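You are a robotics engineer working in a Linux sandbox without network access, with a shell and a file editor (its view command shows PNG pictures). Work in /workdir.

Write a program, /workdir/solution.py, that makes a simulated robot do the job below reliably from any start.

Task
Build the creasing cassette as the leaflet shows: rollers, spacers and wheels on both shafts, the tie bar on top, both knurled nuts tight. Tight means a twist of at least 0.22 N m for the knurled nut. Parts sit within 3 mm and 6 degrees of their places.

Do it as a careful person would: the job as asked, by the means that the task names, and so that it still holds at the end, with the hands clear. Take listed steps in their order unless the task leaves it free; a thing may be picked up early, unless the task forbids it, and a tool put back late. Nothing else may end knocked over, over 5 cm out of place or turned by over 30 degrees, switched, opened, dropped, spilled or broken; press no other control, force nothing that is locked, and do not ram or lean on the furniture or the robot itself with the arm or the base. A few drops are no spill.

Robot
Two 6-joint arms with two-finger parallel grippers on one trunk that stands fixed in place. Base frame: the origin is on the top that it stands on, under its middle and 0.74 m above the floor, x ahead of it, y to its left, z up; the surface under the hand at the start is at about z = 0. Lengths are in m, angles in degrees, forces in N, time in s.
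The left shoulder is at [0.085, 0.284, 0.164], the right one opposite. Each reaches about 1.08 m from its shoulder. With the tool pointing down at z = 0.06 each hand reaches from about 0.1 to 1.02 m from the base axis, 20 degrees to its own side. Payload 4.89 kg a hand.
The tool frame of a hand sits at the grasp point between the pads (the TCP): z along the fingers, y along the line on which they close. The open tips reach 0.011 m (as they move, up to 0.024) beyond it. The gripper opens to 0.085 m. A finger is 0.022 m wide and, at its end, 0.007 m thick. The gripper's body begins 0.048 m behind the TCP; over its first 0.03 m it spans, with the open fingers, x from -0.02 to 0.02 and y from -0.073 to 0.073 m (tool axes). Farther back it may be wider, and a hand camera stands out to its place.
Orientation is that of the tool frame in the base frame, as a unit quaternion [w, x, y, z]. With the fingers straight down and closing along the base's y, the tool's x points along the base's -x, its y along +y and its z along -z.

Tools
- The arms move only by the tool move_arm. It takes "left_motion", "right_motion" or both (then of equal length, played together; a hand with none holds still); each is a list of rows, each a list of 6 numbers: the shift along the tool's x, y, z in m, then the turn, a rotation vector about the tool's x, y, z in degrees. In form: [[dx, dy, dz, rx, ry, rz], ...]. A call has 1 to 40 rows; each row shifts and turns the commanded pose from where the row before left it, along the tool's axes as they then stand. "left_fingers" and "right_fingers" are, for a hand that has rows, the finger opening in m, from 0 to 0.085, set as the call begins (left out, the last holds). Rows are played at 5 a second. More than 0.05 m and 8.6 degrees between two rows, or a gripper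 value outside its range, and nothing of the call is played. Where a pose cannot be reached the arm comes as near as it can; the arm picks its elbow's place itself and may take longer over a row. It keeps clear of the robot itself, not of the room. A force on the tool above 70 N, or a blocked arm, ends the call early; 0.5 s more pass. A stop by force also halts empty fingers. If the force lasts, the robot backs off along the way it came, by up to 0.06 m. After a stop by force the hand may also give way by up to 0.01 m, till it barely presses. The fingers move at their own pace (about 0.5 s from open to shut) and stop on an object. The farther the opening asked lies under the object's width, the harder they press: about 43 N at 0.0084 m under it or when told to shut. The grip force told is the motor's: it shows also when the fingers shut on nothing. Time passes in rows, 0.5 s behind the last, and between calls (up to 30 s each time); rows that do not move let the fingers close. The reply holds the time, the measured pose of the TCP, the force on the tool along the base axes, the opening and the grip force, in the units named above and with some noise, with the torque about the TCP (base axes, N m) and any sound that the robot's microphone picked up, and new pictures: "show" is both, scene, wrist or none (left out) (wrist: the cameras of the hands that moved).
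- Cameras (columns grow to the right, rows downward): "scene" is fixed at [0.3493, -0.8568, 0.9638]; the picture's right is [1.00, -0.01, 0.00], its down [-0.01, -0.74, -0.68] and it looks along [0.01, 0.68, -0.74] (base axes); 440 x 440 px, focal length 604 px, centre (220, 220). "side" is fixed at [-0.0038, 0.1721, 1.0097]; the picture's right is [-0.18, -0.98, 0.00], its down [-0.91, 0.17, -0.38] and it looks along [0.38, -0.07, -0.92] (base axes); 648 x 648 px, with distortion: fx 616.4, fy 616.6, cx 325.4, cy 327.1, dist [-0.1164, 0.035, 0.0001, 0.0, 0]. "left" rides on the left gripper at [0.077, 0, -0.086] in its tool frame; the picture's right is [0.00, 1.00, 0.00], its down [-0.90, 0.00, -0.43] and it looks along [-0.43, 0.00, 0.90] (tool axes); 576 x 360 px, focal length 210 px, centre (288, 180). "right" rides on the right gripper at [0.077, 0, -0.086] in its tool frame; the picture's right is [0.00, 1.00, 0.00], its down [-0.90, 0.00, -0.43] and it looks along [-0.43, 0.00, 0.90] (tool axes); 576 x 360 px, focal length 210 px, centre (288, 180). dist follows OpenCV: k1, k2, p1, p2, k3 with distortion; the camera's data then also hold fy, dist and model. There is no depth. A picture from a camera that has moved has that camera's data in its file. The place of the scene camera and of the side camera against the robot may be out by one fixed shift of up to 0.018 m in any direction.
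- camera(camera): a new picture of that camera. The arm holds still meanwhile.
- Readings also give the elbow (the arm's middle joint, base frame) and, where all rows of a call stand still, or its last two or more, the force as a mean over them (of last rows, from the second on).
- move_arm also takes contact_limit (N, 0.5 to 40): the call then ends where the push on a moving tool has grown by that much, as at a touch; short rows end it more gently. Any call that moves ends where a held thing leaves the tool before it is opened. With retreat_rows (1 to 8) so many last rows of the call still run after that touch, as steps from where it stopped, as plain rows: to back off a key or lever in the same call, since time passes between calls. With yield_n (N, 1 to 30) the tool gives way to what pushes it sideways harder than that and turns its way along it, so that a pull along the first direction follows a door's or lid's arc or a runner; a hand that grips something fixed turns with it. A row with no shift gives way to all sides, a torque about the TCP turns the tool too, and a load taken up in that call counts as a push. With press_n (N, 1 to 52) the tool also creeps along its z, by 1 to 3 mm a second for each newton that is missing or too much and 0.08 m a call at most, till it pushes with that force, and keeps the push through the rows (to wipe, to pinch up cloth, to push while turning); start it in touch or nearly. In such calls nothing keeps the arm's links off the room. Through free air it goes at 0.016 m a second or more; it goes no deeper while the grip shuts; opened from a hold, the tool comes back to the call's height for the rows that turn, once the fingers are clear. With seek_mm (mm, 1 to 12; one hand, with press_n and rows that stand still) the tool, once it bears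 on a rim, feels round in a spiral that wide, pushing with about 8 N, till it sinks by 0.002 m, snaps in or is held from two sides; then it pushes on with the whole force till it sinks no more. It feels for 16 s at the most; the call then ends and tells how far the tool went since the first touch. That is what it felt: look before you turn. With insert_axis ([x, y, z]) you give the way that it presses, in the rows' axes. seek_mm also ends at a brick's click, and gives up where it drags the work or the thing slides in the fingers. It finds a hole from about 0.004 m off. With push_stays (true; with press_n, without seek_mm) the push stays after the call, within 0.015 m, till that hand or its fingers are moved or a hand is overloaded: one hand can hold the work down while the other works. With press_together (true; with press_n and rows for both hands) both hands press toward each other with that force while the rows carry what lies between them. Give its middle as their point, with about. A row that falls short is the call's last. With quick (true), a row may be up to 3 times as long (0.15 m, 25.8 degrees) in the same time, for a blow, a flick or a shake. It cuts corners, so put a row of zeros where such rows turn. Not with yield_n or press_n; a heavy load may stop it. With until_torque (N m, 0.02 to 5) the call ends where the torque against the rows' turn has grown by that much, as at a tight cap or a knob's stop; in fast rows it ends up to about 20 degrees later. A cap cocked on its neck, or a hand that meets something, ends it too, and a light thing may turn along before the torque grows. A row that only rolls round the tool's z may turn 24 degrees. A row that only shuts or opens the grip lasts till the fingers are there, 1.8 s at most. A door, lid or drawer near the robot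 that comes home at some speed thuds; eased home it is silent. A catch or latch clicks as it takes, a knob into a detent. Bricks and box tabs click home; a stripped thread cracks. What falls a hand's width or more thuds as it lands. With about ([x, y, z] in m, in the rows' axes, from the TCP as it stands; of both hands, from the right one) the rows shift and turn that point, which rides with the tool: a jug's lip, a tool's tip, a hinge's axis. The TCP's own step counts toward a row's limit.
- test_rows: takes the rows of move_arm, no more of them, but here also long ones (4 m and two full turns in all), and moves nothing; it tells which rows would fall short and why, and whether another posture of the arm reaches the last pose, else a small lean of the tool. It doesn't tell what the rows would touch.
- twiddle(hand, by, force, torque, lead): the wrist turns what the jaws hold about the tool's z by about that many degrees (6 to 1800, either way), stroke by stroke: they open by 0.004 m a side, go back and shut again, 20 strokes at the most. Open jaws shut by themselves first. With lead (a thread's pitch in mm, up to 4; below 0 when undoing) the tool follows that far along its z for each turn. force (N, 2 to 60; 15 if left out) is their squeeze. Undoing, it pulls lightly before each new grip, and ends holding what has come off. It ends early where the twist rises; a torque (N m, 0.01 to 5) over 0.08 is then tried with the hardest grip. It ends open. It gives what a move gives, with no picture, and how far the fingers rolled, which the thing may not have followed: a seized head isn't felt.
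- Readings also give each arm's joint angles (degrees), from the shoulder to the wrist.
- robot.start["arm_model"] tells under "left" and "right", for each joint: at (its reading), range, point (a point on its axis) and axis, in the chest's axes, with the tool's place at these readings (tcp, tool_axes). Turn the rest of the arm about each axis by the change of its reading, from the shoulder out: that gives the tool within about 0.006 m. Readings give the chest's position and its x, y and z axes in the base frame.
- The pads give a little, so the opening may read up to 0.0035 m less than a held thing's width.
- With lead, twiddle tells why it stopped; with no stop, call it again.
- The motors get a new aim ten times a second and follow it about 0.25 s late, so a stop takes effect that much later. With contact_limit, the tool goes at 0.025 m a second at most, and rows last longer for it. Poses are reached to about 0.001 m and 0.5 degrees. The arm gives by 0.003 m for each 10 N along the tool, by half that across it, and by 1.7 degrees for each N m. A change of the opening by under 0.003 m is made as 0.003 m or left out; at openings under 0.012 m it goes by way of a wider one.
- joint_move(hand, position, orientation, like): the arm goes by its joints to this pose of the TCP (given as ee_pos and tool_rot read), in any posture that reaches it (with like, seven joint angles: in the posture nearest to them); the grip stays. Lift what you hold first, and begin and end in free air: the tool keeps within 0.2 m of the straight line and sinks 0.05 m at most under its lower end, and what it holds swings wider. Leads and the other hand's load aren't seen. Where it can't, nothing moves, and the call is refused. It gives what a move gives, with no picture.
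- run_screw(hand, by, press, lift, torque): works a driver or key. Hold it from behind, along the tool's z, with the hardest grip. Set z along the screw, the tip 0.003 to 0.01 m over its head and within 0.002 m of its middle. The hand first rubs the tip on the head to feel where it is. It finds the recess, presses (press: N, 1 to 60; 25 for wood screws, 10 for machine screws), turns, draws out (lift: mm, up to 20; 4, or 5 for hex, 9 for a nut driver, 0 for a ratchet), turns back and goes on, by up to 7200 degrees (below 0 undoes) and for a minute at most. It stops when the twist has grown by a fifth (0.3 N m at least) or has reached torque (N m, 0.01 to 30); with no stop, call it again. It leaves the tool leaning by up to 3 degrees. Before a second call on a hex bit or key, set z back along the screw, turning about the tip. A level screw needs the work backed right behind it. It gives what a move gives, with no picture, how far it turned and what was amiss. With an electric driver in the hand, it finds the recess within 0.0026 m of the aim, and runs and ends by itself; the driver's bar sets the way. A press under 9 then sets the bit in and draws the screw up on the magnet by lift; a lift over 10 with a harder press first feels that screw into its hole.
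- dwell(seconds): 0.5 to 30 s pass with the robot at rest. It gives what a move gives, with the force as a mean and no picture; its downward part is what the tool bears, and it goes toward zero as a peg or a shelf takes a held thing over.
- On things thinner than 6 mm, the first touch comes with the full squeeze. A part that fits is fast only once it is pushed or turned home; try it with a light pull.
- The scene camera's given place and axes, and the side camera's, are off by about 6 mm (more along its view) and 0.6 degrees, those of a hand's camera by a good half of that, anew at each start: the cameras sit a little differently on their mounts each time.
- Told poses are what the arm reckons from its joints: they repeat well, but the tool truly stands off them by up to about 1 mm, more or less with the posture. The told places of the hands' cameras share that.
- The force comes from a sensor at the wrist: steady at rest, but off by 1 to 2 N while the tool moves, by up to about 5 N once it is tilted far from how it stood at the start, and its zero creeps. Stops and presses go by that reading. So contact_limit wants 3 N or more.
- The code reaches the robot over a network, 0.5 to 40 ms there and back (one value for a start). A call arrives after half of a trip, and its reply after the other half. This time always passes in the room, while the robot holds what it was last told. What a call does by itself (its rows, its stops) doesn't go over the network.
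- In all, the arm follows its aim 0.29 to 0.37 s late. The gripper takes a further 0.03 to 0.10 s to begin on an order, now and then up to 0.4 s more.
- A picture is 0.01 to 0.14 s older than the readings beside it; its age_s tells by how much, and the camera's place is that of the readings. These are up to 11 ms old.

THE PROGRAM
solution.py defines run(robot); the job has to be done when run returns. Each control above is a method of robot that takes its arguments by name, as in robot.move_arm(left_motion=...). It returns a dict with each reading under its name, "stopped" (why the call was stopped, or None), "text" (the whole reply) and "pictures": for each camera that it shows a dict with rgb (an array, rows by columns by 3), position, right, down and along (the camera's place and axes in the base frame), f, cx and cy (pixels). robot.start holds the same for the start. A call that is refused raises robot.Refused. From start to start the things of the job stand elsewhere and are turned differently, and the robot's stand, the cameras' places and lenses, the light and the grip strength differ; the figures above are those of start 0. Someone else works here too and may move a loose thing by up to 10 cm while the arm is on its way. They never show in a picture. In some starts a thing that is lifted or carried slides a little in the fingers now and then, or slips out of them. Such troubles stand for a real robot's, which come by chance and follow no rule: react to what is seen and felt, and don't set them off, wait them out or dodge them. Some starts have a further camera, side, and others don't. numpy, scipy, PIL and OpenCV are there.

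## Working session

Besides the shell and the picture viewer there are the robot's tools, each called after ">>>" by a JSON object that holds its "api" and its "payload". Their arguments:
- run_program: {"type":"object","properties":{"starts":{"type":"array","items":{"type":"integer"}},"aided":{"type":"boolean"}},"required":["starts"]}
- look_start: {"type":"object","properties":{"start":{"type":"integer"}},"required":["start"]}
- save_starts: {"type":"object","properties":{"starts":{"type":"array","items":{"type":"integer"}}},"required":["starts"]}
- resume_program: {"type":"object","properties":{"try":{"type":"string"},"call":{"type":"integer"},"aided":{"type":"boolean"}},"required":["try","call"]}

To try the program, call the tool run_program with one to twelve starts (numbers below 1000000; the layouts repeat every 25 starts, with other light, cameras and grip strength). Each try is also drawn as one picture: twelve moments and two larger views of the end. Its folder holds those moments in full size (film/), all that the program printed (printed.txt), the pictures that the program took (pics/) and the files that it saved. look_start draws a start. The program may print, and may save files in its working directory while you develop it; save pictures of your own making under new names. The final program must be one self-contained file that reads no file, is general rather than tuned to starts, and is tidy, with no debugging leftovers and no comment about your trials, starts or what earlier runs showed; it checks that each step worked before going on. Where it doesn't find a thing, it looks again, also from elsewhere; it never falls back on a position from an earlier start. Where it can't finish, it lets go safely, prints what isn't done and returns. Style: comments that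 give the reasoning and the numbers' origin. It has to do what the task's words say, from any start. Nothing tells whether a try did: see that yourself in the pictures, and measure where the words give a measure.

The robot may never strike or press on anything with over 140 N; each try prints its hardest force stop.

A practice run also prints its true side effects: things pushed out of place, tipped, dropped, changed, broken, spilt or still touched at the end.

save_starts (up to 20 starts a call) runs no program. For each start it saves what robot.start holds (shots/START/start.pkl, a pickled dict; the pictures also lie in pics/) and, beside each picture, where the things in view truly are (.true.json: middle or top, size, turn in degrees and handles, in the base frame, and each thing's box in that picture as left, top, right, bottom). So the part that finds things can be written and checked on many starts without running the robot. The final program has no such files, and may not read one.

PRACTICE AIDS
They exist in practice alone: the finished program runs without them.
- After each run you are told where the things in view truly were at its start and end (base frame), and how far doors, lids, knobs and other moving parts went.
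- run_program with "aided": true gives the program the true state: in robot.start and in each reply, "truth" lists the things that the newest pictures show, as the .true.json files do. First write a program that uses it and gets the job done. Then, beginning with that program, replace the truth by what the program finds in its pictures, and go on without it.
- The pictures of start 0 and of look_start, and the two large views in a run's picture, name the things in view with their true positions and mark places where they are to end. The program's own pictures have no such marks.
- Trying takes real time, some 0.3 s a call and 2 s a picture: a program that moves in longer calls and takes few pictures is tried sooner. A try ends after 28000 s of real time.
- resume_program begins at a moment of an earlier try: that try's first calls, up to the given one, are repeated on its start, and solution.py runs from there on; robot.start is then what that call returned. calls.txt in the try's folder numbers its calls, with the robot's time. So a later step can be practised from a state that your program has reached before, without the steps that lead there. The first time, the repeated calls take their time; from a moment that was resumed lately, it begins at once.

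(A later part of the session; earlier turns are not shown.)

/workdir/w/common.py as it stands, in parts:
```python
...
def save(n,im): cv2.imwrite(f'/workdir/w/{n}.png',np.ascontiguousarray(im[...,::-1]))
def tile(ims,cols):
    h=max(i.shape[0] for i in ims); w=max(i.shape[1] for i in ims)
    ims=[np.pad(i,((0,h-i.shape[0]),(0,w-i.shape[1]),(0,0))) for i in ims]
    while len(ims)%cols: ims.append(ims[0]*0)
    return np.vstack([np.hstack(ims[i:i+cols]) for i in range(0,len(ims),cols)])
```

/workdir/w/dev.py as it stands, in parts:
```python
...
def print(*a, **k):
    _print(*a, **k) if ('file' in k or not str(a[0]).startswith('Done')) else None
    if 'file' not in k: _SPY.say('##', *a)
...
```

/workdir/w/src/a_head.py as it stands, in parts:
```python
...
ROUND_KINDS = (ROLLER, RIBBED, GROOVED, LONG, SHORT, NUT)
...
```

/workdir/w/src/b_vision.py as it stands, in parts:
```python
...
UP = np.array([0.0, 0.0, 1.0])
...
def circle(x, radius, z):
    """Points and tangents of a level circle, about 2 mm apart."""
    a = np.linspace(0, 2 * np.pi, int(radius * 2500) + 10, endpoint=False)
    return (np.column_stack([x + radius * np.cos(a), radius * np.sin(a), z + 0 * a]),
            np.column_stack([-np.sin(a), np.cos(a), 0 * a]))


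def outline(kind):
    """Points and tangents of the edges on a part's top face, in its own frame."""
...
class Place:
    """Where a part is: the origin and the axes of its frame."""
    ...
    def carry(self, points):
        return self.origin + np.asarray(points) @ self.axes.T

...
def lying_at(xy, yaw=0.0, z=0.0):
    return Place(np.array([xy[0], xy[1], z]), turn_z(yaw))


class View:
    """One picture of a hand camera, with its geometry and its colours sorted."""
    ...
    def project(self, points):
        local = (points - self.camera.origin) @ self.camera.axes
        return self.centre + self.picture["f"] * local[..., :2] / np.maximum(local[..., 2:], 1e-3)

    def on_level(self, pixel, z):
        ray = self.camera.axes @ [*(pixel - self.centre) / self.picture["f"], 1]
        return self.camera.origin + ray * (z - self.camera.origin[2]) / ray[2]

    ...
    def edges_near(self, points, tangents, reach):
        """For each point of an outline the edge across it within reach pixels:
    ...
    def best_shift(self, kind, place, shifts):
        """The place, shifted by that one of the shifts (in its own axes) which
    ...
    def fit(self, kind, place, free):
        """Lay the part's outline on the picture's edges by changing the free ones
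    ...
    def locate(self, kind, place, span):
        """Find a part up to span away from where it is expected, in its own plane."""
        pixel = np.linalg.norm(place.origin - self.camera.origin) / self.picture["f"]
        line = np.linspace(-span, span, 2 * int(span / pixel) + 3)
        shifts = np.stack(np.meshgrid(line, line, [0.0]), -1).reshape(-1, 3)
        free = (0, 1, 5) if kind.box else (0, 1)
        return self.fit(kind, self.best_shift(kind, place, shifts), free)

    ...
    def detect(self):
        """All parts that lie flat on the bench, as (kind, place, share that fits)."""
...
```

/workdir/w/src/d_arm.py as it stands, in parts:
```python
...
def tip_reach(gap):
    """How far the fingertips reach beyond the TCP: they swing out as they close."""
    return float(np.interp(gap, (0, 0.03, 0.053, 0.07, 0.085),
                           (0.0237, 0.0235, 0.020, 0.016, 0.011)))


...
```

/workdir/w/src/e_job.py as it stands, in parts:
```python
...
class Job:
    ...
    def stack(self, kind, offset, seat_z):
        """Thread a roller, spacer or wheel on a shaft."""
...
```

```bash
cd /workdir/runs/014_start0; head -75 trace.txt | cut -c1-330; echo ...; grep -n -E '>>|##|TEST' trace.txt | tail -n +8 | cut -c1-260
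```

```text
1 call_in/park/travel/move [9] t 2.5 [0.4195, 0.4796, 0.4199] F [0.4, -0.4, 0.1] gap 0.0853 0.0  
3 survey/views_from/travel/move [9, 0.085] t 5.0 [0.5427, -0.2901, 0.2399] F [0.1, 0.9, -0.1] gap 0.0853 0.1  
4 PIC 0 right _run_code/survey/views_from/view
6 survey/views_from/travel/move [12, 0.085] t 8.3 [0.3496, -0.4977, 0.2412] F [1.0, 0.0, 0.0] gap 0.0853 0.0  
7 survey/views_from/travel/move [2, 0.085] t 9.4 [0.3496, -0.4979, 0.2401] F [0.6, 0.3, 0.0] gap 0.0853 0.0  
8 PIC 1 right _run_code/survey/views_from/view
10 survey/views_from/travel/move [9, 0.085] t 12.0 [0.3142, -0.3018, 0.2387] F [0.6, 0.2, -0.7] gap 0.0853 0.0  
11 survey/views_from/travel/move [2, 0.085] t 13.1 [0.3133, -0.302, 0.241] F [0.3, 0.8, -1.1] gap 0.0853 0.0  
12 survey/views_from/travel/move [2, 0.085] t 14.2 [0.3134, -0.3017, 0.2398] F [0.5, 0.0, -0.8] gap 0.0853 0.1  
13 PIC 2 right _run_code/survey/views_from/view
15 survey/views_from/travel/move [9, 0.085] t 16.8 [0.1947, -0.1311, 0.2395] F [-0.1, 0.4, -0.3] gap 0.0853 0.0  
16 survey/views_from/travel/move [2, 0.085] t 17.9 [0.1946, -0.1294, 0.2405] F [0.1, 0.8, -0.6] gap 0.0853 0.1  
17 survey/views_from/travel/move [2, 0.085] t 19.0 [0.1957, -0.1306, 0.2394] F [-0.6, 0.5, -0.3] gap 0.0853 0.0  
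18 PIC 3 right _run_code/survey/views_from/view
19 call_in/park/travel/move [15] t 22.8 [0.4205, -0.4804, 0.4187] F [0.4, 0.4, 0.0] gap 0.0853 0.0  
20 call_in/park/travel/move [2] t 23.9 [0.4202, -0.4802, 0.4196] F [0.9, 0.3, 0.3] gap 0.0853 0.1  
22 survey/views_from/travel/move [12, 0.085] t 27.0 [0.5425, 0.2908, 0.2396] F [0.1, 0.5, 0.1] gap 0.0853 0.2  
23 PIC 4 left _run_code/survey/views_from/view
25 survey/views_from/travel/move [12, 0.085] t 30.2 [0.351, 0.4972, 0.2394] F [0.4, 0.2, -0.4] gap 0.0853 0.0  
26 survey/views_from/travel/move [2, 0.085] t 31.4 [0.3495, 0.4971, 0.2402] F [0.6, 0.3, -0.1] gap 0.0853 0.1  
27 PIC 5 left _run_code/survey/views_from/view
29 survey/views_from/travel/move [9, 0.085] t 34.0 [0.3154, 0.3023, 0.241] F [0.9, 1.1, -0.2] gap 0.0853 0.0  
30 survey/views_from/travel/move [2, 0.085] t 35.1 [0.3136, 0.3008, 0.2403] F [0.6, 0.8, 0.2] gap 0.0853 0.0  
31 PIC 6 left _run_code/survey/views_from/view
33 survey/views_from/travel/move [9, 0.085] t 37.7 [0.194, 0.1308, 0.2396] F [0.9, 0.7, 0.3] gap 0.0853 0.1  
34 survey/views_from/travel/move [2, 0.085] t 38.8 [0.1951, 0.1297, 0.2398] F [0.9, 0.8, 0.4] gap 0.0853 0.1  
35 PIC 7 left _run_code/survey/views_from/view
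37 survey/views_from/travel/move [21, 0.085] t 47.2 [0.3743, 0.0893, 0.1899] F [0.0, -0.3, 0.3] gap 0.0853 0.0  
38 PIC 8 left _run_code/survey/views_from/view
40 survey/views_from/travel/move [15, 0.085] t 51.0 [0.3752, 0.0898, 0.19] F [0.3, -0.2, 0.0] gap 0.0853 0.1  
41 PIC 9 left _run_code/survey/views_from/view
43 survey/views_from/travel/move [15, 0.085] t 54.8 [0.3745, 0.0902, 0.2406] F [0.1, 0.1, 0.1] gap 0.0853 0.0  
44 PIC 10 left _run_code/survey/views_from/view
46 survey/views_from/travel/move [9, 0.085] t 57.4 [0.3748, 0.0896, 0.1897] F [-0.1, -0.3, 0.2] gap 0.0853 0.0  
47 PIC 11 left _run_code/survey/views_from/view
48 call_in/park/travel/move [15] t 67.6 [0.4183, 0.4802, 0.4198] F [0.0, -0.3, 0.1] gap 0.0853 0.0  
49 call_in/park/travel/move [2] t 68.7 [0.4202, 0.4802, 0.4198] F [-0.2, -0.1, 0.1] gap 0.0853 0.0  
51 survey/views_from/travel/move [20, 0.085] t 73.4 [0.3749, 0.0917, 0.1938] F [0.3, -0.1, -0.2] gap 0.0853 0.2  
52 survey/views_from/travel/move [2, 0.085] t 74.5 [0.3752, 0.0901, 0.1901] F [0.7, 0.5, -0.3] gap 0.0853 0.0  
53 PIC 12 right _run_code/survey/views_from/view
55 survey/views_from/travel/move [15, 0.085] t 78.3 [0.3739, 0.0892, 0.1898] F [0.7, -0.3, -0.2] gap 0.0853 0.1  
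56 survey/views_from/travel/move [2, 0.085] t 79.4 [0.375, 0.0905, 0.19] F [0.0, -0.1, -0.6] gap 0.0853 0.0  
57 PIC 13 right _run_code/survey/views_from/view
59 survey/views_from/travel/move [15, 0.085] t 83.2 [0.374, 0.0895, 0.2403] F [0.2, 0.3, -0.7] gap 0.0853 0.2  
60 PIC 14 right _run_code/survey/views_from/view
62 survey/views_from/travel/move [9, 0.085] t 85.8 [0.3746, 0.09, 0.1892] F [0.9, 0.3, 0.0] gap 0.0853 0.0  
63 PIC 15 right _run_code/survey/views_from/view
   >> survey right mount [-0.0018 -0.0019  0.0015  0.0027  0.0005  0.0014] plate [0.3744 0.0894 0.    ] 89.99
left mount [-0.0029 -0.0021  0.0024 -0.0038  0.0027  0.0002] plate [0.375  0.0895 0.    ] 89.98
      long spacer [ 0.3672 -0.2241  0.    ] 2.16
      rubber pull roller [ 0.4271 -0.125   0.    ] 1.70
      ribbed creasing wheel [ 0.545  -0.1665  0.    ] 2.12
      short spacer [0.4665 0.0499 0.    ] 3.45
      knurled nut [ 0.2995 -0.2665  0.    ] 1.98
      grooved creasing wheel [ 0.1827 -0.1864  0.    ] 1.21
      rubber pull roller [ 0.263 -0.074  0.   ] 3.14
      ribbed creasing wheel [0.229  0.0642 0.    ] 3.55
      knurled nut [0.1378 0.0743 0.    ] 4.06
      rubber pull roller [0.2782 0.1523 0.    ] 4.21
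      knurled nut [ 0.4667 -0.4346  0.    ] 0.09
      short spacer [0.3257 0.2302 0.    ] 3.48
      tie bar [0.4548 0.357  0.    ] 2.81
      long spacer [0.2368 0.2382 0.    ] 1.86
      rubber pull roller [ 0.6318 -0.3449  0.    ] 0.05
      grooved creasing wheel [0.3626 0.409  0.    ] 2.09
      rubber pull roller [0.2761 0.4198 0.    ] 2.10
## Done: survey of the bench
   >> plan rubber pull roller right [ 0.263 -0.074  0.   ] yaw 60 tilt 0 clear 0.0800
65 fetch/take/travel/move [11, 0.069] t 102.6 [0.2625, -0.0738, 0.0837] F [0.6, -0.3, -0.1] gap 0.0692 0.1  
66 PIC 16 right stack/fetch/take/view
67 stack/fetch/take/move [2] t 104.3 [0.2618, -0.0738, 0.058] F [-0.2, 0.3, 0.0] gap 0.0692 0.0  
68 stack/fetch/take/move [2, 8.0] t 106.6 [0.2621, -0.0732, 0.0231] F [0.3, 0.2, -0.4] gap 0.0692 0.1  
69 stack/fetch/take/set_fingers [3, 0.043] t 108.1 [0.262, -0.0732, 0.0234] F [0.4, 0.3, 0.0] gap 0.0512 37.9  
   >> take seat [ 0.0004 -0.      0.0234]
70 stack/fetch/travel/move [13] t 111.4 [0.3738, 0.1172, 0.2079] F [0.2, 0.3, -0.3] gap 0.0512 38.0  
...
87:   >> plan rubber pull roller left [0.2777 0.152  0.    ] yaw -45 tilt 0 clear 0.0240
93:   >> take seat [-0.0006 -0.      0.0234]
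96:   >> inspect seat [-0.0006 -0.      0.0232] lean 2.2298258583909436
101:   >> feel_on left rubber pull roller on plate [-0.029  -0.0011  0.0779]
105:## Done: rubber pull roller on the right shaft
107:   >> plan long spacer right [ 0.3672 -0.2241  0.    ] yaw 30 tilt 0 clear 0.0580
114:   >> take seat [-0.0001  0.      0.0307]
118:   >> inspect seat [-0.0009  0.      0.0319] lean 1.7115557877832728
122:   >> feel_on right long spacer on plate [ 0.029  -0.0006  0.0691]
126:## Done: long spacer on the left shaft
127:111 TEST right_motion right hand would fall short: row 7, 8, 9 (row 7: the arm would meet the other arm; short by 0.013 m and 1.0 degrees; another posture of the arm reaches the last pose)
128:112 TEST right_motion right hand would fall short: row 7, 8, 9 (row 7: the arm would meet the other arm; short by 0.012 m and 2.0 degrees; another posture of the arm reaches the last pose)
129:113 TEST right_motion right hand would fall short: row 7, 8, 9 (row 7: the arm would meet the other arm; short by 0.008 m and 0.0 degrees; another posture of the arm reaches the last pose)
130:114 TEST right_motion right hand would fall short: row 7, 8, 9 (row 7: the arm would meet the other arm; short by 0.009 m and 2.0 degrees; another posture of the arm reaches the last pose)
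131:115 TEST right_motion right hand would fall short: row 8, 9 (row 8: the arm would meet the other arm; short by 0.181 m and 0.0 degrees; another posture of the arm reaches the last pose)
132:116 TEST right_motion right hand would fall short: row 8, 9 (row 8: the arm would meet the other arm; short by 0.178 m and 0.0 degrees; another posture of the arm reaches the last pose)
133:117 TEST right_motion right hand would fall short: row 8, 9 (row 8: the arm would meet the other arm; short by 0.109 m and 0.0 degrees; another posture of the arm reaches the last pose)
134:118 TEST right_motion right hand would fall short: row 8, 9 (row 8: the arm would meet the other arm; short by 0.143 m and 0.0 degrees; another posture of the arm reaches the last pose)
135:119 TEST right_motion right hand would fall short: row 8, 9 (row 8: the arm would meet the other arm; short by 0.128 m and 0.0 degrees; another posture of the arm reaches the last pose)
136:120 TEST right_motion right hand would fall short: row 8, 9 (row 8: the arm would meet the other arm; short by 0.163 m and 0.0 degrees; another posture of the arm reaches the last pose)
137:121 TEST right_motion right hand would fall short: row 8, 9 (row 8: the arm would meet the other arm; short by 0.127 m and 0.0 degrees; another posture of the arm reaches the last pose)
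138:122 TEST right_motion right hand would fall short: row 8, 9 (row 8: the arm would meet the other arm; short by 0.168 m and 0.0 degrees; another posture of the arm reaches the last pose)
139:123 TEST right_motion right hand would fall short: row 8, 9 (row 8: the arm would meet the other arm; short by 0.125 m and 0.0 degrees; another posture of the arm reaches the last pose)
140:124 TEST right_motion right hand would fall short: row 8, 9 (row 8: the arm would meet the other arm; short by 0.168 m and 0.0 degrees; another posture of the arm reaches the last pose)
141:125 TEST right_motion right hand would fall short: row 8, 9 (row 8: the arm would meet the other arm; short by 0.128 m and 0.0 degrees; another posture of the arm reaches the last pose)
142:126 TEST right_motion right hand would fall short: row 8, 9 (row 8: the arm would meet the other arm; short by 0.162 m and 0.0 degrees; another posture of the arm reaches the last pose)
143:127 TEST right_motion right hand would fall short: row 8, 9 (row 8: the arm would meet the other arm; short by 0.131 m and 0.0 degrees; another posture of the arm reaches the last pose)
144:128 TEST right_motion right hand would fall short: row 8, 9 (row 8: the arm would meet the other arm; short by 0.138 m and 0.0 degrees; another posture of the arm reaches the last pose)
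145:129 TEST right_motion right hand would fall short: row 8, 9 (row 8: the arm would meet the other arm; short by 0.18 m and 0.0 degrees; another posture of the arm reaches the last pose)
146:130 TEST right_motion right hand would fall short: row 8, 9 (row 8: the arm would meet the other arm; short by 0.181 m and 0.0 degrees; another posture of the arm reaches the last pose)
148:   >> plan long spacer left [0.2367 0.2381 0.    ] yaw -45 tilt 15 clear 0.0495
154:   >> take seat [-0.0055 -0.      0.0333]
158:   >> plan long spacer left [0.2436 0.1762 0.    ] yaw -60 tilt 0 clear 0.0336
161:## Trying again: the long spacer isn't where it was
164:147 TEST right_motion right hand would fall short: row 7, 8, 9 (row 7: the arm would meet the other arm; short by 0.033 m and 2.0 degrees; another posture of the arm reaches the last pose)
165:148 TEST right_motion right hand would fall short: row 7, 8, 9 (row 7: the arm would meet the other arm; short by 0.024 m and 2.0 degrees; another posture of the arm reaches the last pose)
166:149 TEST right_motion right hand would fall short: row 7, 8, 9, 10 (row 7: the arm would meet the other arm; short by 0.04 m and 2.0 degrees; another posture of the arm reaches the last pose)
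167:150 TEST right_motion right hand would fall short: row 7, 8, 9 (row 7: the arm would meet the other arm; short by 0.008 m and 1.0 degrees; another posture of the arm reaches the last pose)
168:151 TEST right_motion right hand would fall short: row 7, 8, 9, 10 (row 7: the arm would meet the other arm; short by 0.038 m and 2.0 degrees; another posture of the arm reaches the last pose)
169:152 TEST right_motion right hand would fall short: row 8, 9 (row 8: the arm would meet the other arm; short by 0.166 m and 0.0 degrees; another posture of the arm reaches the last pose)
170:153 TEST right_motion right hand would fall short: row 7, 8, 9, 10 (row 7: the arm would meet the other arm; short by 0.037 m and 1.0 degrees; another posture of the arm reaches the last pose)
171:154 TEST right_motion right hand would fall short: row 8, 9 (row 8: the arm would meet the other arm; short by 0.165 m and 0.0 degrees; another posture of the arm reaches the last pose)
172:155 TEST right_motion right hand would fall short: row 7, 8, 9, 10 (row 7: the arm would meet the other arm; short by 0.032 m and 0.0 degrees; another posture of the arm reaches the last pose)
173:156 TEST right_motion right hand would fall short: row 8, 9 (row 8: the arm would meet the other arm; short by 0.178 m and 0.0 degrees; another posture of the arm reaches the last pose)
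174:157 TEST right_motion right hand would fall short: row 7, 8, 9, 10 (row 7: the arm would meet the other arm; short by 0.022 m and 0.0 degrees; another posture of the arm reaches the last pose)
175:158 TEST right_motion right hand would fall short: row 7, 8, 9 (row 7: the arm would meet the other arm; short by 0.009 m and 2.0 degrees; another posture of the arm reaches the last pose)
176:159 TEST right_motion right hand would fall short: row 7, 8, 9, 10 (row 7: the arm would meet the other arm; short by 0.026 m and 0.0 degrees; another posture of the arm reaches the last pose)
177:160 TEST right_motion right hand would fall short: row 7, 8, 9 (row 7: the arm would meet the other arm; short by 0.02 m and 4.0 degrees; another posture of the arm reaches the last pose)
178:161 TEST right_motion right hand would fall short: row 7, 8, 9, 10 (row 7: the arm would meet the other arm; short by 0.03 m and 1.0 degrees; another posture of the arm reaches the last pose)
179:162 TEST right_motion right hand would fall short: row 7, 8, 9, 10 (row 7: the arm would meet the other arm; short by 0.028 m and 5.0 degrees; another posture of the arm reaches the last pose)
180:163 TEST right_motion right hand would fall short: row 7, 8, 9, 10 (row 7: the arm would meet the other arm; short by 0.029 m and 1.0 degrees; another posture of the arm reaches the last pose)
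181:164 TEST right_motion right hand would fall short: row 7, 8, 9, 10 (row 7: the arm would meet the other arm; short by 0.035 m and 7.0 degrees; another posture of the arm reaches the last pose)
182:165 TEST right_motion right hand would fall short: row 7, 8, 9, 10, 11 (row 7: the arm would meet the other arm; short by 0.012 m and 1.0 degrees; another posture of the arm reaches the last pose)
183:166 TEST right_motion right hand would fall short: row 7, 8, 9, 10 (row 7: the arm would meet the other arm; short by 0.039 m and 9.0 degrees; another posture of the arm reaches the last pose)
184:   >> plan long spacer left [0.1815 0.2117 0.    ] yaw -60 tilt 15 clear 0.0927
191:   >> take seat [-0.006   0.      0.0333]
195:   >> plan long spacer left [0.2094 0.1712 0.    ] yaw -60 tilt 0 clear 0.0615
201:   >> take seat [-0.0001 -0.      0.031 ]
205:   >> inspect seat [ 0.0002 -0.      0.0305] lean 1.9172805781409477
209:   >> feel_on left long spacer on plate [-0.0286 -0.0005  0.0706]
213:## Done: long spacer on the right shaft
214:   >> plan ribbed creasing wheel left [0.229 0.064 0.   ] yaw -60 tilt 0 clear 0.0340
220:   >> take seat [-0.0002 -0.      0.0232]
224:   >> inspect seat [-0.0004 -0.      0.0225] lean 1.119889324009217
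228:   >> feel_on left ribbed creasing wheel on plate [ 0.0285 -0.0007  0.0786]
232:## Done: ribbed creasing wheel on the left shaft
233:   >> plan grooved creasing wheel left [0.3634 0.409  0.    ] yaw 0 tilt 0 clear 0.0532
240:   >> take seat [-0.0007  0.      0.0234]
244:   >> inspect seat [-0.0014  0.      0.0242] lean 0.37150493875759105
248:   >> feel_on left grooved creasing wheel on plate [-0.0293 -0.0004  0.0769]
252:## Done: grooved creasing wheel on the right shaft
253:   >> plan short spacer left [0.3257 0.2302 0.    ] yaw -30 tilt 0 clear 0.0260
259:   >> take seat [0.0003 0.     0.0262]
262:   >> inspect seat [-0.0002  0.      0.0267] lean 0.14795598709261445
266:   >> feel_on left short spacer on plate [ 0.0278 -0.0011  0.0756]
270:## Done: short spacer on the left shaft
271:   >> plan short spacer left [0.4664 0.0499 0.    ] yaw -180 tilt 0 clear 0.0200
277:   >> take seat [ 0.0006 -0.      0.0267]
280:   >> inspect seat [-0.     -0.      0.0274] lean 0.492619257448019
284:   >> feel_on left short spacer on plate [-0.0294 -0.0013  0.0752]
288:## Done: short spacer on the right shaft
290:   >> plan grooved creasing wheel right [ 0.1827 -0.1864  0.    ] yaw 60 tilt 0 clear 0.0839
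296:   >> take seat [-0.0004 -0.      0.0228]
300:   >> inspect seat [-0.0012  0.      0.0239] lean 0.2972644005616225
304:   >> feel_on right grooved creasing wheel on plate [ 0.0294 -0.0002  0.0887]
308:## Done: grooved creasing wheel on the left shaft
309:   >> plan ribbed creasing wheel right [ 0.5439 -0.1664  0.    ] yaw 45 tilt 0 clear 0.0212
315:   >> take seat [ 0.0002 -0.      0.023 ]
319:   >> inspect seat [0.0004 0.     0.0227] lean 0.23863456218990295
324:   >> feel_on right ribbed creasing wheel on plate [-0.0288 -0.0008  0.0893]
329:## Done: ribbed creasing wheel on the right shaft
330:   >> plan rubber pull roller right [ 0.4266 -0.125   0.    ] yaw 45 tilt 0 clear 0.0340
333:## Trying again: the rubber pull roller isn't where it was
335:   >> plan rubber pull roller left [0.2744 0.4191 0.    ] yaw 0 tilt 15 clear 0.0800
341:   >> take seat [-0.0043  0.      0.0246]
345:   >> plan rubber pull roller left [0.35   0.4248 0.    ] yaw 0 tilt 0 clear 0.0495
351:   >> take seat [-0.0003 -0.      0.0231]
355:   >> inspect seat [-0.0003 -0.      0.0225] lean 1.2540627481438427
359:   >> feel_on left rubber pull roller on plate [ 0.0285 -0.0006  0.1064]
363:## Done: rubber pull roller on the left shaft
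365:   >> plan rubber pull roller right [ 0.4271 -0.125   0.    ] yaw 45 tilt 0 clear 0.0575
368:## Trying again: the rubber pull roller isn't where it was
369:   >> plan rubber pull roller right [ 0.4265 -0.1251  0.    ] yaw 45 tilt 0 clear 0.0575
372:## Trying again: the rubber pull roller isn't where it was
373:   >> plan None
377:   >> plan rubber pull roller right [ 0.4263 -0.1247  0.    ] yaw 45 tilt 0 clear 0.0727
381:## Trying again: the rubber pull roller isn't where it was
382:   >> plan None
387:   >> plan rubber pull roller right [ 0.4267 -0.1246  0.    ] yaw 45 tilt 0 clear 0.0727
391:## Trying again: the rubber pull roller isn't where it was
392:   >> plan rubber pull roller right [ 0.4264 -0.1251  0.    ] yaw 45 tilt 0 clear 0.0727
395:## Trying again: the rubber pull roller isn't where it was
396:   >> plan None
399:   >> plan rubber pull roller right [ 0.4267 -0.125   0.    ] yaw 45 tilt 0 clear 0.0727
402:## Trying again: the rubber pull roller isn't where it was
403:   >> plan None
406:   >> plan rubber pull roller right [ 0.4267 -0.1247  0.    ] yaw 45 tilt 0 clear 0.0727
409:## Trying again: the rubber pull roller isn't where it was
410:   >> plan None
413:   >> plan rubber pull roller right [ 0.4266 -0.1245  0.    ] yaw 45 tilt 0 clear 0.0727
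416:## Trying again: the rubber pull roller isn't where it was
417:## Stopped, as a step failed again and again. Not done: rubber pull roller on the right shaft, tie bar, left nut, right nut
```

View /workdir/runs/014_start0/film.png

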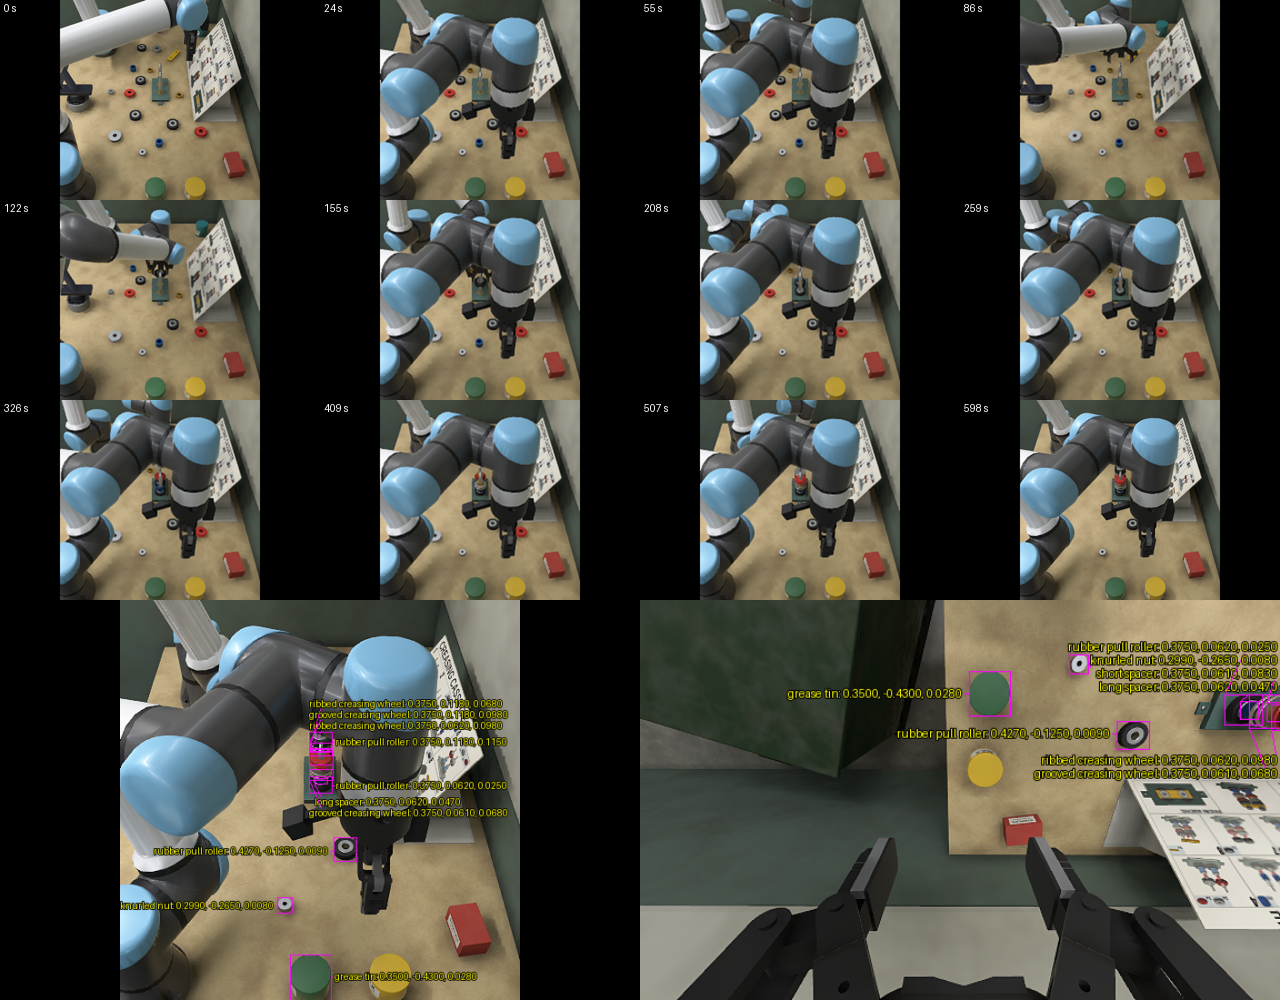

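```bash
cd /workdir/runs/014_start0; sed -n '76,126p' trace.txt | cut -c1-330; sed -n '330,334p' trace.txt; cd /workdir/w; cat > dbg.py <<'E'
import sys,time,dataclasses
from common import *
exec(open('src/a_head.py').read()+open('src/b_vision.py').read()+open('src/c_bench.py').read()+open('src/d_arm.py').read()+open('src/e_job.py').read())
np.set_printoptions(precision=4,suppress=True,linewidth=200)
def load(run):
    L=pickle.load(open(glob.glob(f'/workdir/runs/{run}*')[0]+'/log.pkl','rb')); return L
def view(L,i): return View(L[i][2],L[i][3]['mount'])
def draw(v,items,k=3,crop=None):
    im=cv2.resize(v.picture['rgb'],None,fx=k,fy=k,interpolation=cv2.INTER_CUBIC).copy()
    for kind,place in items:
        for u in v.project(place.carry(outline(kind)[0])): cv2.circle(im,tuple(np.rint((u+.5)*k-.5).astype(int).tolist()),1,(255,0,255),-1)
    if crop: x,y,w,h=[c*k for c in crop]; im=im[y:y+h,x:x+w]
    return im
E
python3 - <<'E'
from dbg import *
L=load('014')
ims=[]
for i,l in enumerate(L):
    if l[0].startswith('take'):
        v=view(L,i); D=v.detect(); t=l[3]['tool'][0]
        best=max(((k,*v.locate(k,lying_at(t),0.012)) for k in ROUND_KINDS),key=lambda x:x[2])
        print(i,best[0].name,round(best[2],2),[(k.name,round(s,2)) for k,p,s in D if np.linalg.norm(p.origin[:2]-t[:2])<.02])
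        if len(ims)<20: ims.append(draw(v,[best[:2]],2,(213,80,150,150)))
save('v',tile(ims,5))
E
```

```text
71 PIC 17 right stack/fetch/inspect/view
   >> inspect seat [0.0006 0.     0.0225] lean 2.229024331907259
72 _run_code/stack/fetch/move [2] t 112.6 [0.3747, 0.1184, 0.177] F [0.4, 0.2, -0.4] gap 0.0512 38.2  
73 _run_module_as_main/_run_code/stack/move [2, 8.0] t 114.6 [0.3746, 0.1177, 0.1495] F [0.6, 0.5, -0.2] gap 0.0512 37.6  
74 _run_module_as_main/_run_code/stack/feel_on [3, 8.0, 4] t 122.5 [0.375, 0.1184, 0.1009] F [0.2, 0.1, -1.1] gap 0.0512 37.6 stopped in row 3 (right hand): it sank and bears again, or is held from two sides; the commanded pose is now the measured one 
   >> feel_on right rubber pull roller on plate [ 0.0284 -0.0006  0.0784]
75 _run_code/stack/let_go/set_fingers [3, 0.069] t 124.0 [0.375, 0.1185, 0.1009] F [0.3, 0.3, -0.8] gap 0.0696 0.1  
76 _run_module_as_main/_run_code/stack/move [3, 0.085] t 125.3 [0.3748, 0.1177, 0.19] F [0.6, 0.3, 0.4] gap 0.0853 0.1  
77 PIC 18 right _run_module_as_main/_run_code/stack/view
## Done: rubber pull roller on the left shaft
78 call_in/park/travel/move [20] t 130.9 [0.4197, -0.4797, 0.4195] F [0.8, 0.4, 0.1] gap 0.0853 0.0  
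   >> plan rubber pull roller left [0.2777 0.152  0.    ] yaw -45 tilt 0 clear 0.0240
80 fetch/take/travel/move [17, 0.069] t 135.4 [0.2768, 0.1522, 0.0828] F [0.1, 0.1, 0.2] gap 0.0692 0.0  
81 PIC 19 left stack/fetch/take/view
82 stack/fetch/take/move [2] t 137.0 [0.2788, 0.1516, 0.0581] F [0.1, 0.3, 0.2] gap 0.0692 0.1  
83 stack/fetch/take/move [2, 8.0] t 139.3 [0.2784, 0.1525, 0.0233] F [0.1, 0.1, 0.3] gap 0.0692 0.1  
84 stack/fetch/take/set_fingers [3, 0.043] t 140.8 [0.2783, 0.1525, 0.0234] F [0.4, -0.3, 0.3] gap 0.0512 37.4  
   >> take seat [-0.0006 -0.      0.0234]
85 stack/fetch/travel/move [13] t 144.1 [0.3757, 0.0622, 0.2073] F [0.3, -0.1, -0.1] gap 0.0512 37.8  
86 PIC 20 left stack/fetch/inspect/view
   >> inspect seat [-0.0006 -0.      0.0232] lean 2.2298258583909436
87 _run_code/stack/fetch/move [2] t 145.3 [0.3745, 0.0621, 0.178] F [0.2, -0.1, -0.4] gap 0.0512 37.5  
88 _run_module_as_main/_run_code/stack/move [2, 8.0] t 147.3 [0.3759, 0.0618, 0.1511] F [-0.2, -0.1, -0.6] gap 0.0512 37.8  
89 _run_module_as_main/_run_code/stack/move [2, 8.0] t 148.4 [0.3747, 0.0629, 0.1504] F [-0.1, -0.3, -0.4] gap 0.0512 37.6  
90 _run_module_as_main/_run_code/stack/feel_on [3, 8.0, 4] t 155.2 [0.3759, 0.0613, 0.1011] F [0.7, -0.5, 1.1] gap 0.0512 37.9 stopped in row 3 (left hand): it sank and bears again, or is held from two sides; the commanded pose is now the measured one 
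   >> feel_on left rubber pull roller on plate [-0.029  -0.0011  0.0779]
91 _run_code/stack/let_go/set_fingers [3, 0.069] t 156.7 [0.3759, 0.0614, 0.1011] F [0.1, -0.2, 0.7] gap 0.0696 0.1  
92 _run_module_as_main/_run_code/stack/move [3, 0.085] t 158.0 [0.3758, 0.0613, 0.1897] F [0.0, -0.2, -0.3] gap 0.0853 0.1  
93 PIC 21 left _run_module_as_main/_run_code/stack/view
## Done: rubber pull roller on the right shaft
94 call_in/park/travel/move [15] t 162.5 [0.4198, 0.4797, 0.42] F [0.4, -0.1, -0.3] gap 0.0853 0.0  
   >> plan long spacer right [ 0.3672 -0.2241  0.    ] yaw 30 tilt 0 clear 0.0580
96 fetch/take/travel/move [17, 0.046] t 166.9 [0.3691, -0.2235, 0.0923] F [0.4, 0.2, -0.2] gap 0.0464 0.0  
97 fetch/take/travel/move [2, 0.046] t 168.0 [0.367, -0.2237, 0.0914] F [0.3, 0.5, -0.4] gap 0.0464 0.1  
98 PIC 22 right stack/fetch/take/view
99 stack/fetch/take/move [2] t 169.7 [0.3663, -0.2246, 0.0669] F [0.3, 0.3, -0.3] gap 0.0464 0.1  
100 stack/fetch/take/move [2, 8.0] t 172.0 [0.3661, -0.2245, 0.0307] F [0.2, 0.2, -0.2] gap 0.0464 0.1  
101 stack/fetch/take/set_fingers [3, 0.02] t 173.5 [0.3661, -0.2245, 0.0307] F [0.2, 0.3, 0.3] gap 0.0296 35.3  
   >> take seat [-0.0001  0.      0.0307]
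102 stack/fetch/travel/move [18] t 177.8 [0.3753, 0.1183, 0.2157] F [0.4, 0.2, -0.2] gap 0.0296 34.4  
103 stack/fetch/travel/move [2] t 178.9 [0.3743, 0.1173, 0.2153] F [0.9, 0.1, -0.5] gap 0.0296 35.1  
104 PIC 23 right stack/fetch/inspect/view
   >> inspect seat [-0.0009  0.      0.0319] lean 1.7115557877832728
105 _run_code/stack/fetch/move [2] t 180.1 [0.3742, 0.1163, 0.1859] F [0.7, -0.3, -0.6] gap 0.0296 35.1  
106 _run_module_as_main/_run_code/stack/move [2, 8.0] t 182.1 [0.3746, 0.1163, 0.1595] F [0.7, -0.4, 0.0] gap 0.0296 35.4  
107 _run_module_as_main/_run_code/stack/feel_on [3, 8.0, 4] t 195.0 [0.375, 0.1171, 0.101] F [1.1, -0.6, 0.6] gap 0.0296 34.9 stopped in row 3 (right hand): it sank and bears again, or is held from two sides; the commanded pose is now the measured one 
   >> feel_on right long spacer on plate [ 0.029  -0.0006  0.0691]
108 _run_code/stack/let_go/set_fingers [3, 0.046] t 196.4 [0.375, 0.1171, 0.101] F [0.2, 0.2, 0.4] gap 0.0464 0.1  
109 _run_module_as_main/_run_code/stack/move [3, 0.085] t 197.8 [0.3746, 0.1171, 0.1901] F [0.1, 0.3, -0.4] gap 0.0853 0.1  
110 PIC 24 right _run_module_as_main/_run_code/stack/view
## Done: long spacer on the left shaft
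   >> plan rubber pull roller right [ 0.4266 -0.125   0.    ] yaw 45 tilt 0 clear 0.0340
286 fetch/take/travel/move [11, 0.069] t 487.5 [0.4267, -0.1255, 0.0838] F [0.4, 0.8, -0.2] gap 0.0692 0.0  
287 PIC 49 right stack/fetch/take/view
## Trying again: the rubber pull roller isn't where it was
288 call_in/park/travel/move [17] t 492.2 [0.4193, -0.4808, 0.4195] F [0.4, 0.5, -0.2] gap 0.0692 0.1  
16 rubber pull roller 0.83 [('rubber pull roller', 0.84)]
19 rubber pull roller 0.95 [('rubber pull roller', 0.95)]
22 long spacer 0.91 [('long spacer', 0.88)]
25 long spacer 0.96 [('long spacer', 0.99)]
26 long spacer 0.3 []
27 long spacer 0.97 [('long spacer', 0.97)]
28 long spacer 0.89 [('long spacer', 0.89)]
31 ribbed creasing wheel 0.92 [('ribbed creasing wheel', 0.92)]
34 grooved creasing wheel 0.95 [('grooved creasing wheel', 0.95)]
37 short spacer 0.84 [('short spacer', 0.83)]
40 short spacer 0.99 [('short spacer', 0.99)]
43 grooved creasing wheel 0.93 [('grooved creasing wheel', 0.92)]
46 ribbed creasing wheel 0.91 [('ribbed creasing wheel', 0.92)]
49 grooved creasing wheel 0.86 [('rubber pull roller', 0.7)]
50 rubber pull roller 1.0 [('rubber pull roller', 0.99)]
51 rubber pull roller 0.98 [('rubber pull roller', 0.99)]
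54 grooved creasing wheel 0.82 [('rubber pull roller', 0.75)]
55 grooved creasing wheel 0.82 [('rubber pull roller', 0.67)]
57 grooved creasing wheel 0.82 [('rubber pull roller', 0.63)]
59 grooved creasing wheel 0.83 [('rubber pull roller', 0.72)]
60 grooved creasing wheel 0.8 [('rubber pull roller', 0.73)]
62 grooved creasing wheel 0.81 [('rubber pull roller', 0.74)]
64 grooved creasing wheel 0.85 [('rubber pull roller', 0.69)]
66 grooved creasing wheel 0.82 [('rubber pull roller', 0.62)]
```

View /workdir/w/v.png

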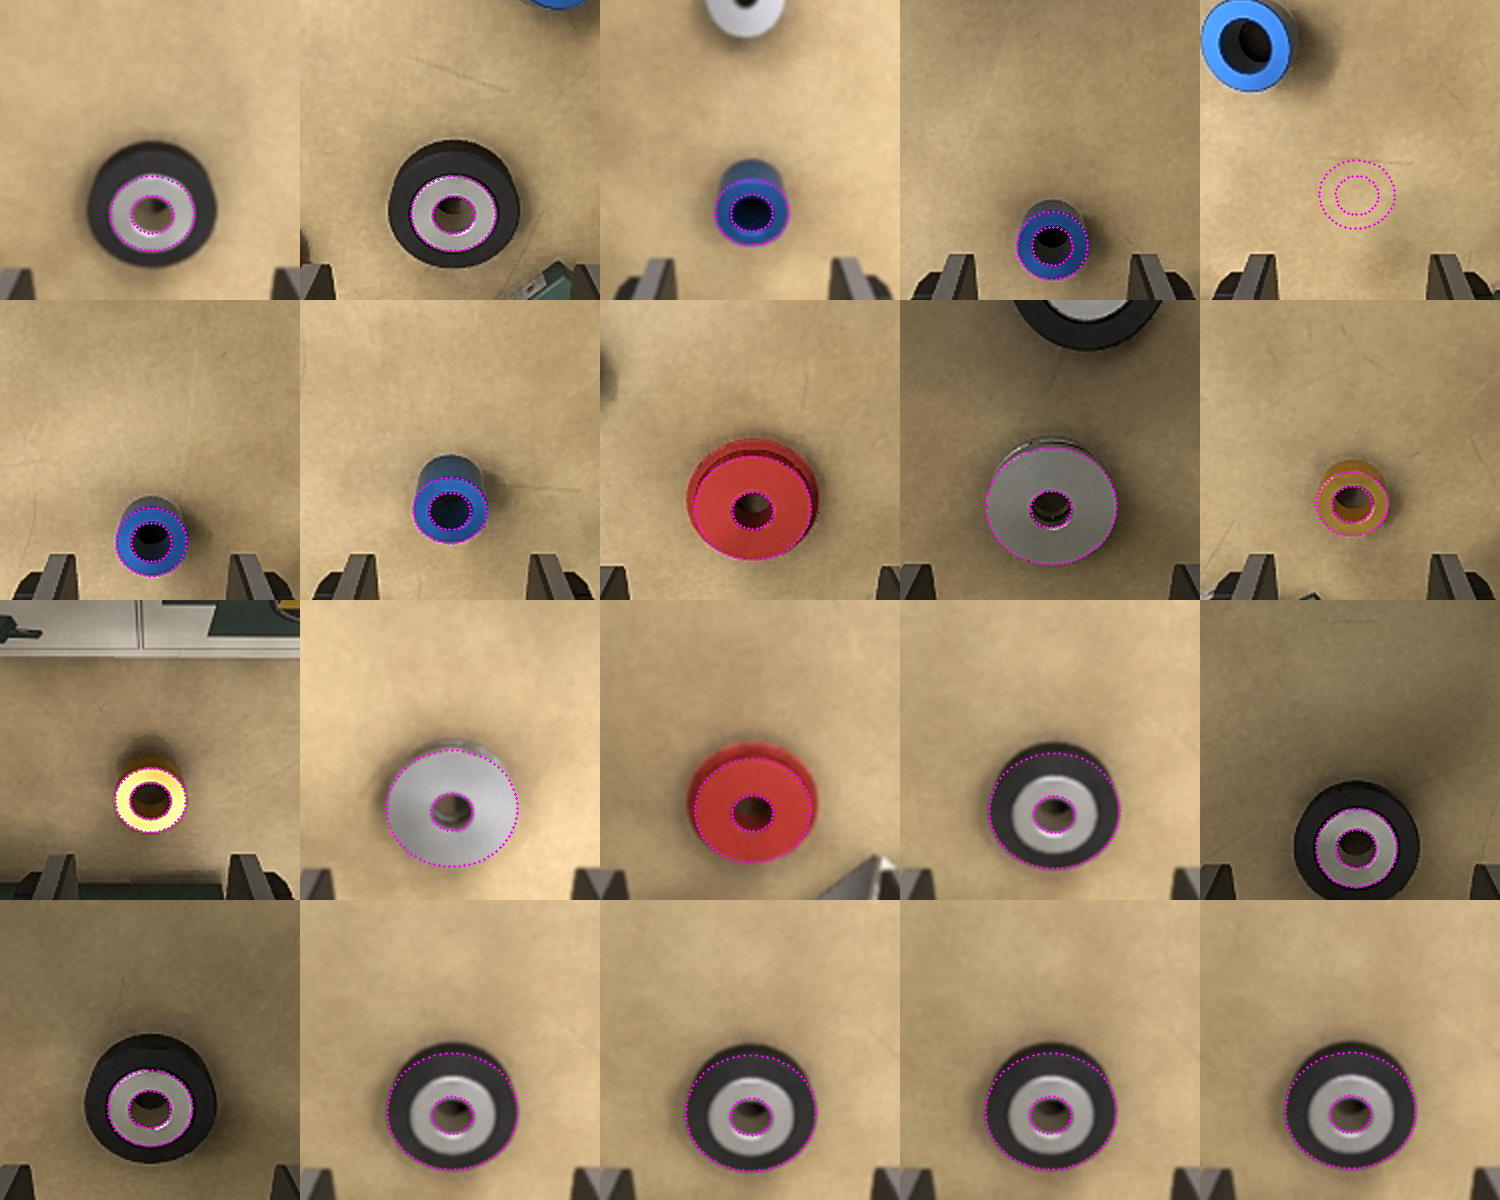

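```bash
cd /workdir/w; python3 - <<'E'
from dbg import *
L=load('014')
tr=open('/workdir/runs/014_start0/trace.txt').read().split('\n')
K={k.name:k for k in ROUND_KINDS}; kind=None; ims=[]
for n,l in enumerate(tr):
    if '>> plan' in l:
        kind=next((k for k in ROUND_KINDS if k.name in l),None)
    if ' PIC ' in l and ('take/view' in l or 'inspect' in l):
        i=int(l.split()[2]); v=view(L,i); t,R=L[i][3]['tool']
        if 'inspect' in l:
            z=kind.foot+tip_reach(kind.width); p=Place(t-z*UP,R@np.diag([-1.,1,-1])); 
            p,s=v.fit(kind,v.best_shift(kind,p,np.stack(np.meshgrid(np.arange(-.003,.003,.0005),[0.],np.arange(-.003,.003,.0005)),-1).reshape(-1,3)),(0,1))
            ims.append(draw(v,[(kind,p)],2,(198,160,180,170)))
        else: p,s=v.locate(kind,lying_at(t),.012)
        if s<.5: continue
        out=[]
        for x,r in kind.circles:
            P,T=circle(x,r,kind.height); px,nm,w=v.edges_near(p.carry(P),T@p.axes.T,2.)
            e=np.array([v.on_level(u,p.origin[2]+kind.height) for u in px]); out.append(np.median(np.linalg.norm((e-p.origin)[w>.5,:2],axis=1)))
        print(i,l.split()[3],'hand' if 'inspect' in l else 'look',kind.name,round(s,2),np.array(out)*1000)
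save('v',tile(ims,4))
E
```

```text
16 right look rubber pull roller 0.83 [17.0885  8.0664]
17 right hand rubber pull roller 0.81 [16.8828  8.2387]
19 left look rubber pull roller 0.95 [16.926   8.4483]
20 left hand rubber pull roller 0.83 [16.8747  8.6227]
22 right look long spacer 0.91 [14.8736  7.8533]
23 right hand long spacer 0.75 [14.6756  8.6047]
25 left look long spacer 0.96 [14.7927  8.5458]
27 left look long spacer 0.97 [14.7123  8.5933]
28 left look long spacer 0.89 [14.6617  8.5327]
29 left hand long spacer 0.75 [14.7769  8.509 ]
31 left look ribbed creasing wheel 0.92 [23.4992  8.4407]
32 left hand ribbed creasing wheel 0.75 [23.3701  8.4487]
34 left look grooved creasing wheel 0.95 [26.4074  8.4479]
35 left hand grooved creasing wheel 0.74 [26.2977  8.9139]
37 left look short spacer 0.84 [14.8227  8.5335]
38 left hand short spacer 0.68 [14.8578  8.8757]
40 left look short spacer 0.99 [14.6725  8.6677]
41 left hand short spacer 0.7 [14.8645  8.8867]
43 right look grooved creasing wheel 0.93 [26.281   8.3079]
44 right hand grooved creasing wheel 0.71 [26.2915  8.5138]
46 right look ribbed creasing wheel 0.91 [23.336   8.0657]
47 right hand ribbed creasing wheel 0.85 [23.1718  8.3205]
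49 right look rubber pull roller 0.69 [17.1271  8.0212]
50 left look rubber pull roller 1.0 [16.8013  8.3455]
51 left look rubber pull roller 0.98 [16.9426  8.3646]
52 left hand rubber pull roller 0.78 [16.7683  8.297 ]
54 right look rubber pull roller 0.73 [17.2335  8.031 ]
55 right look rubber pull roller 0.64 [17.1208  7.9501]
57 right look rubber pull roller 0.64 [17.2453  7.9989]
59 right look rubber pull roller 0.72 [17.212   7.9123]
60 right look rubber pull roller 0.62 [17.2348  7.9817]
62 right look rubber pull roller 0.74 [17.0516  8.1255]
64 right look rubber pull roller 0.73 [17.1691  8.0391]
66 right look rubber pull roller 0.68 [17.2904  8.0627]
```

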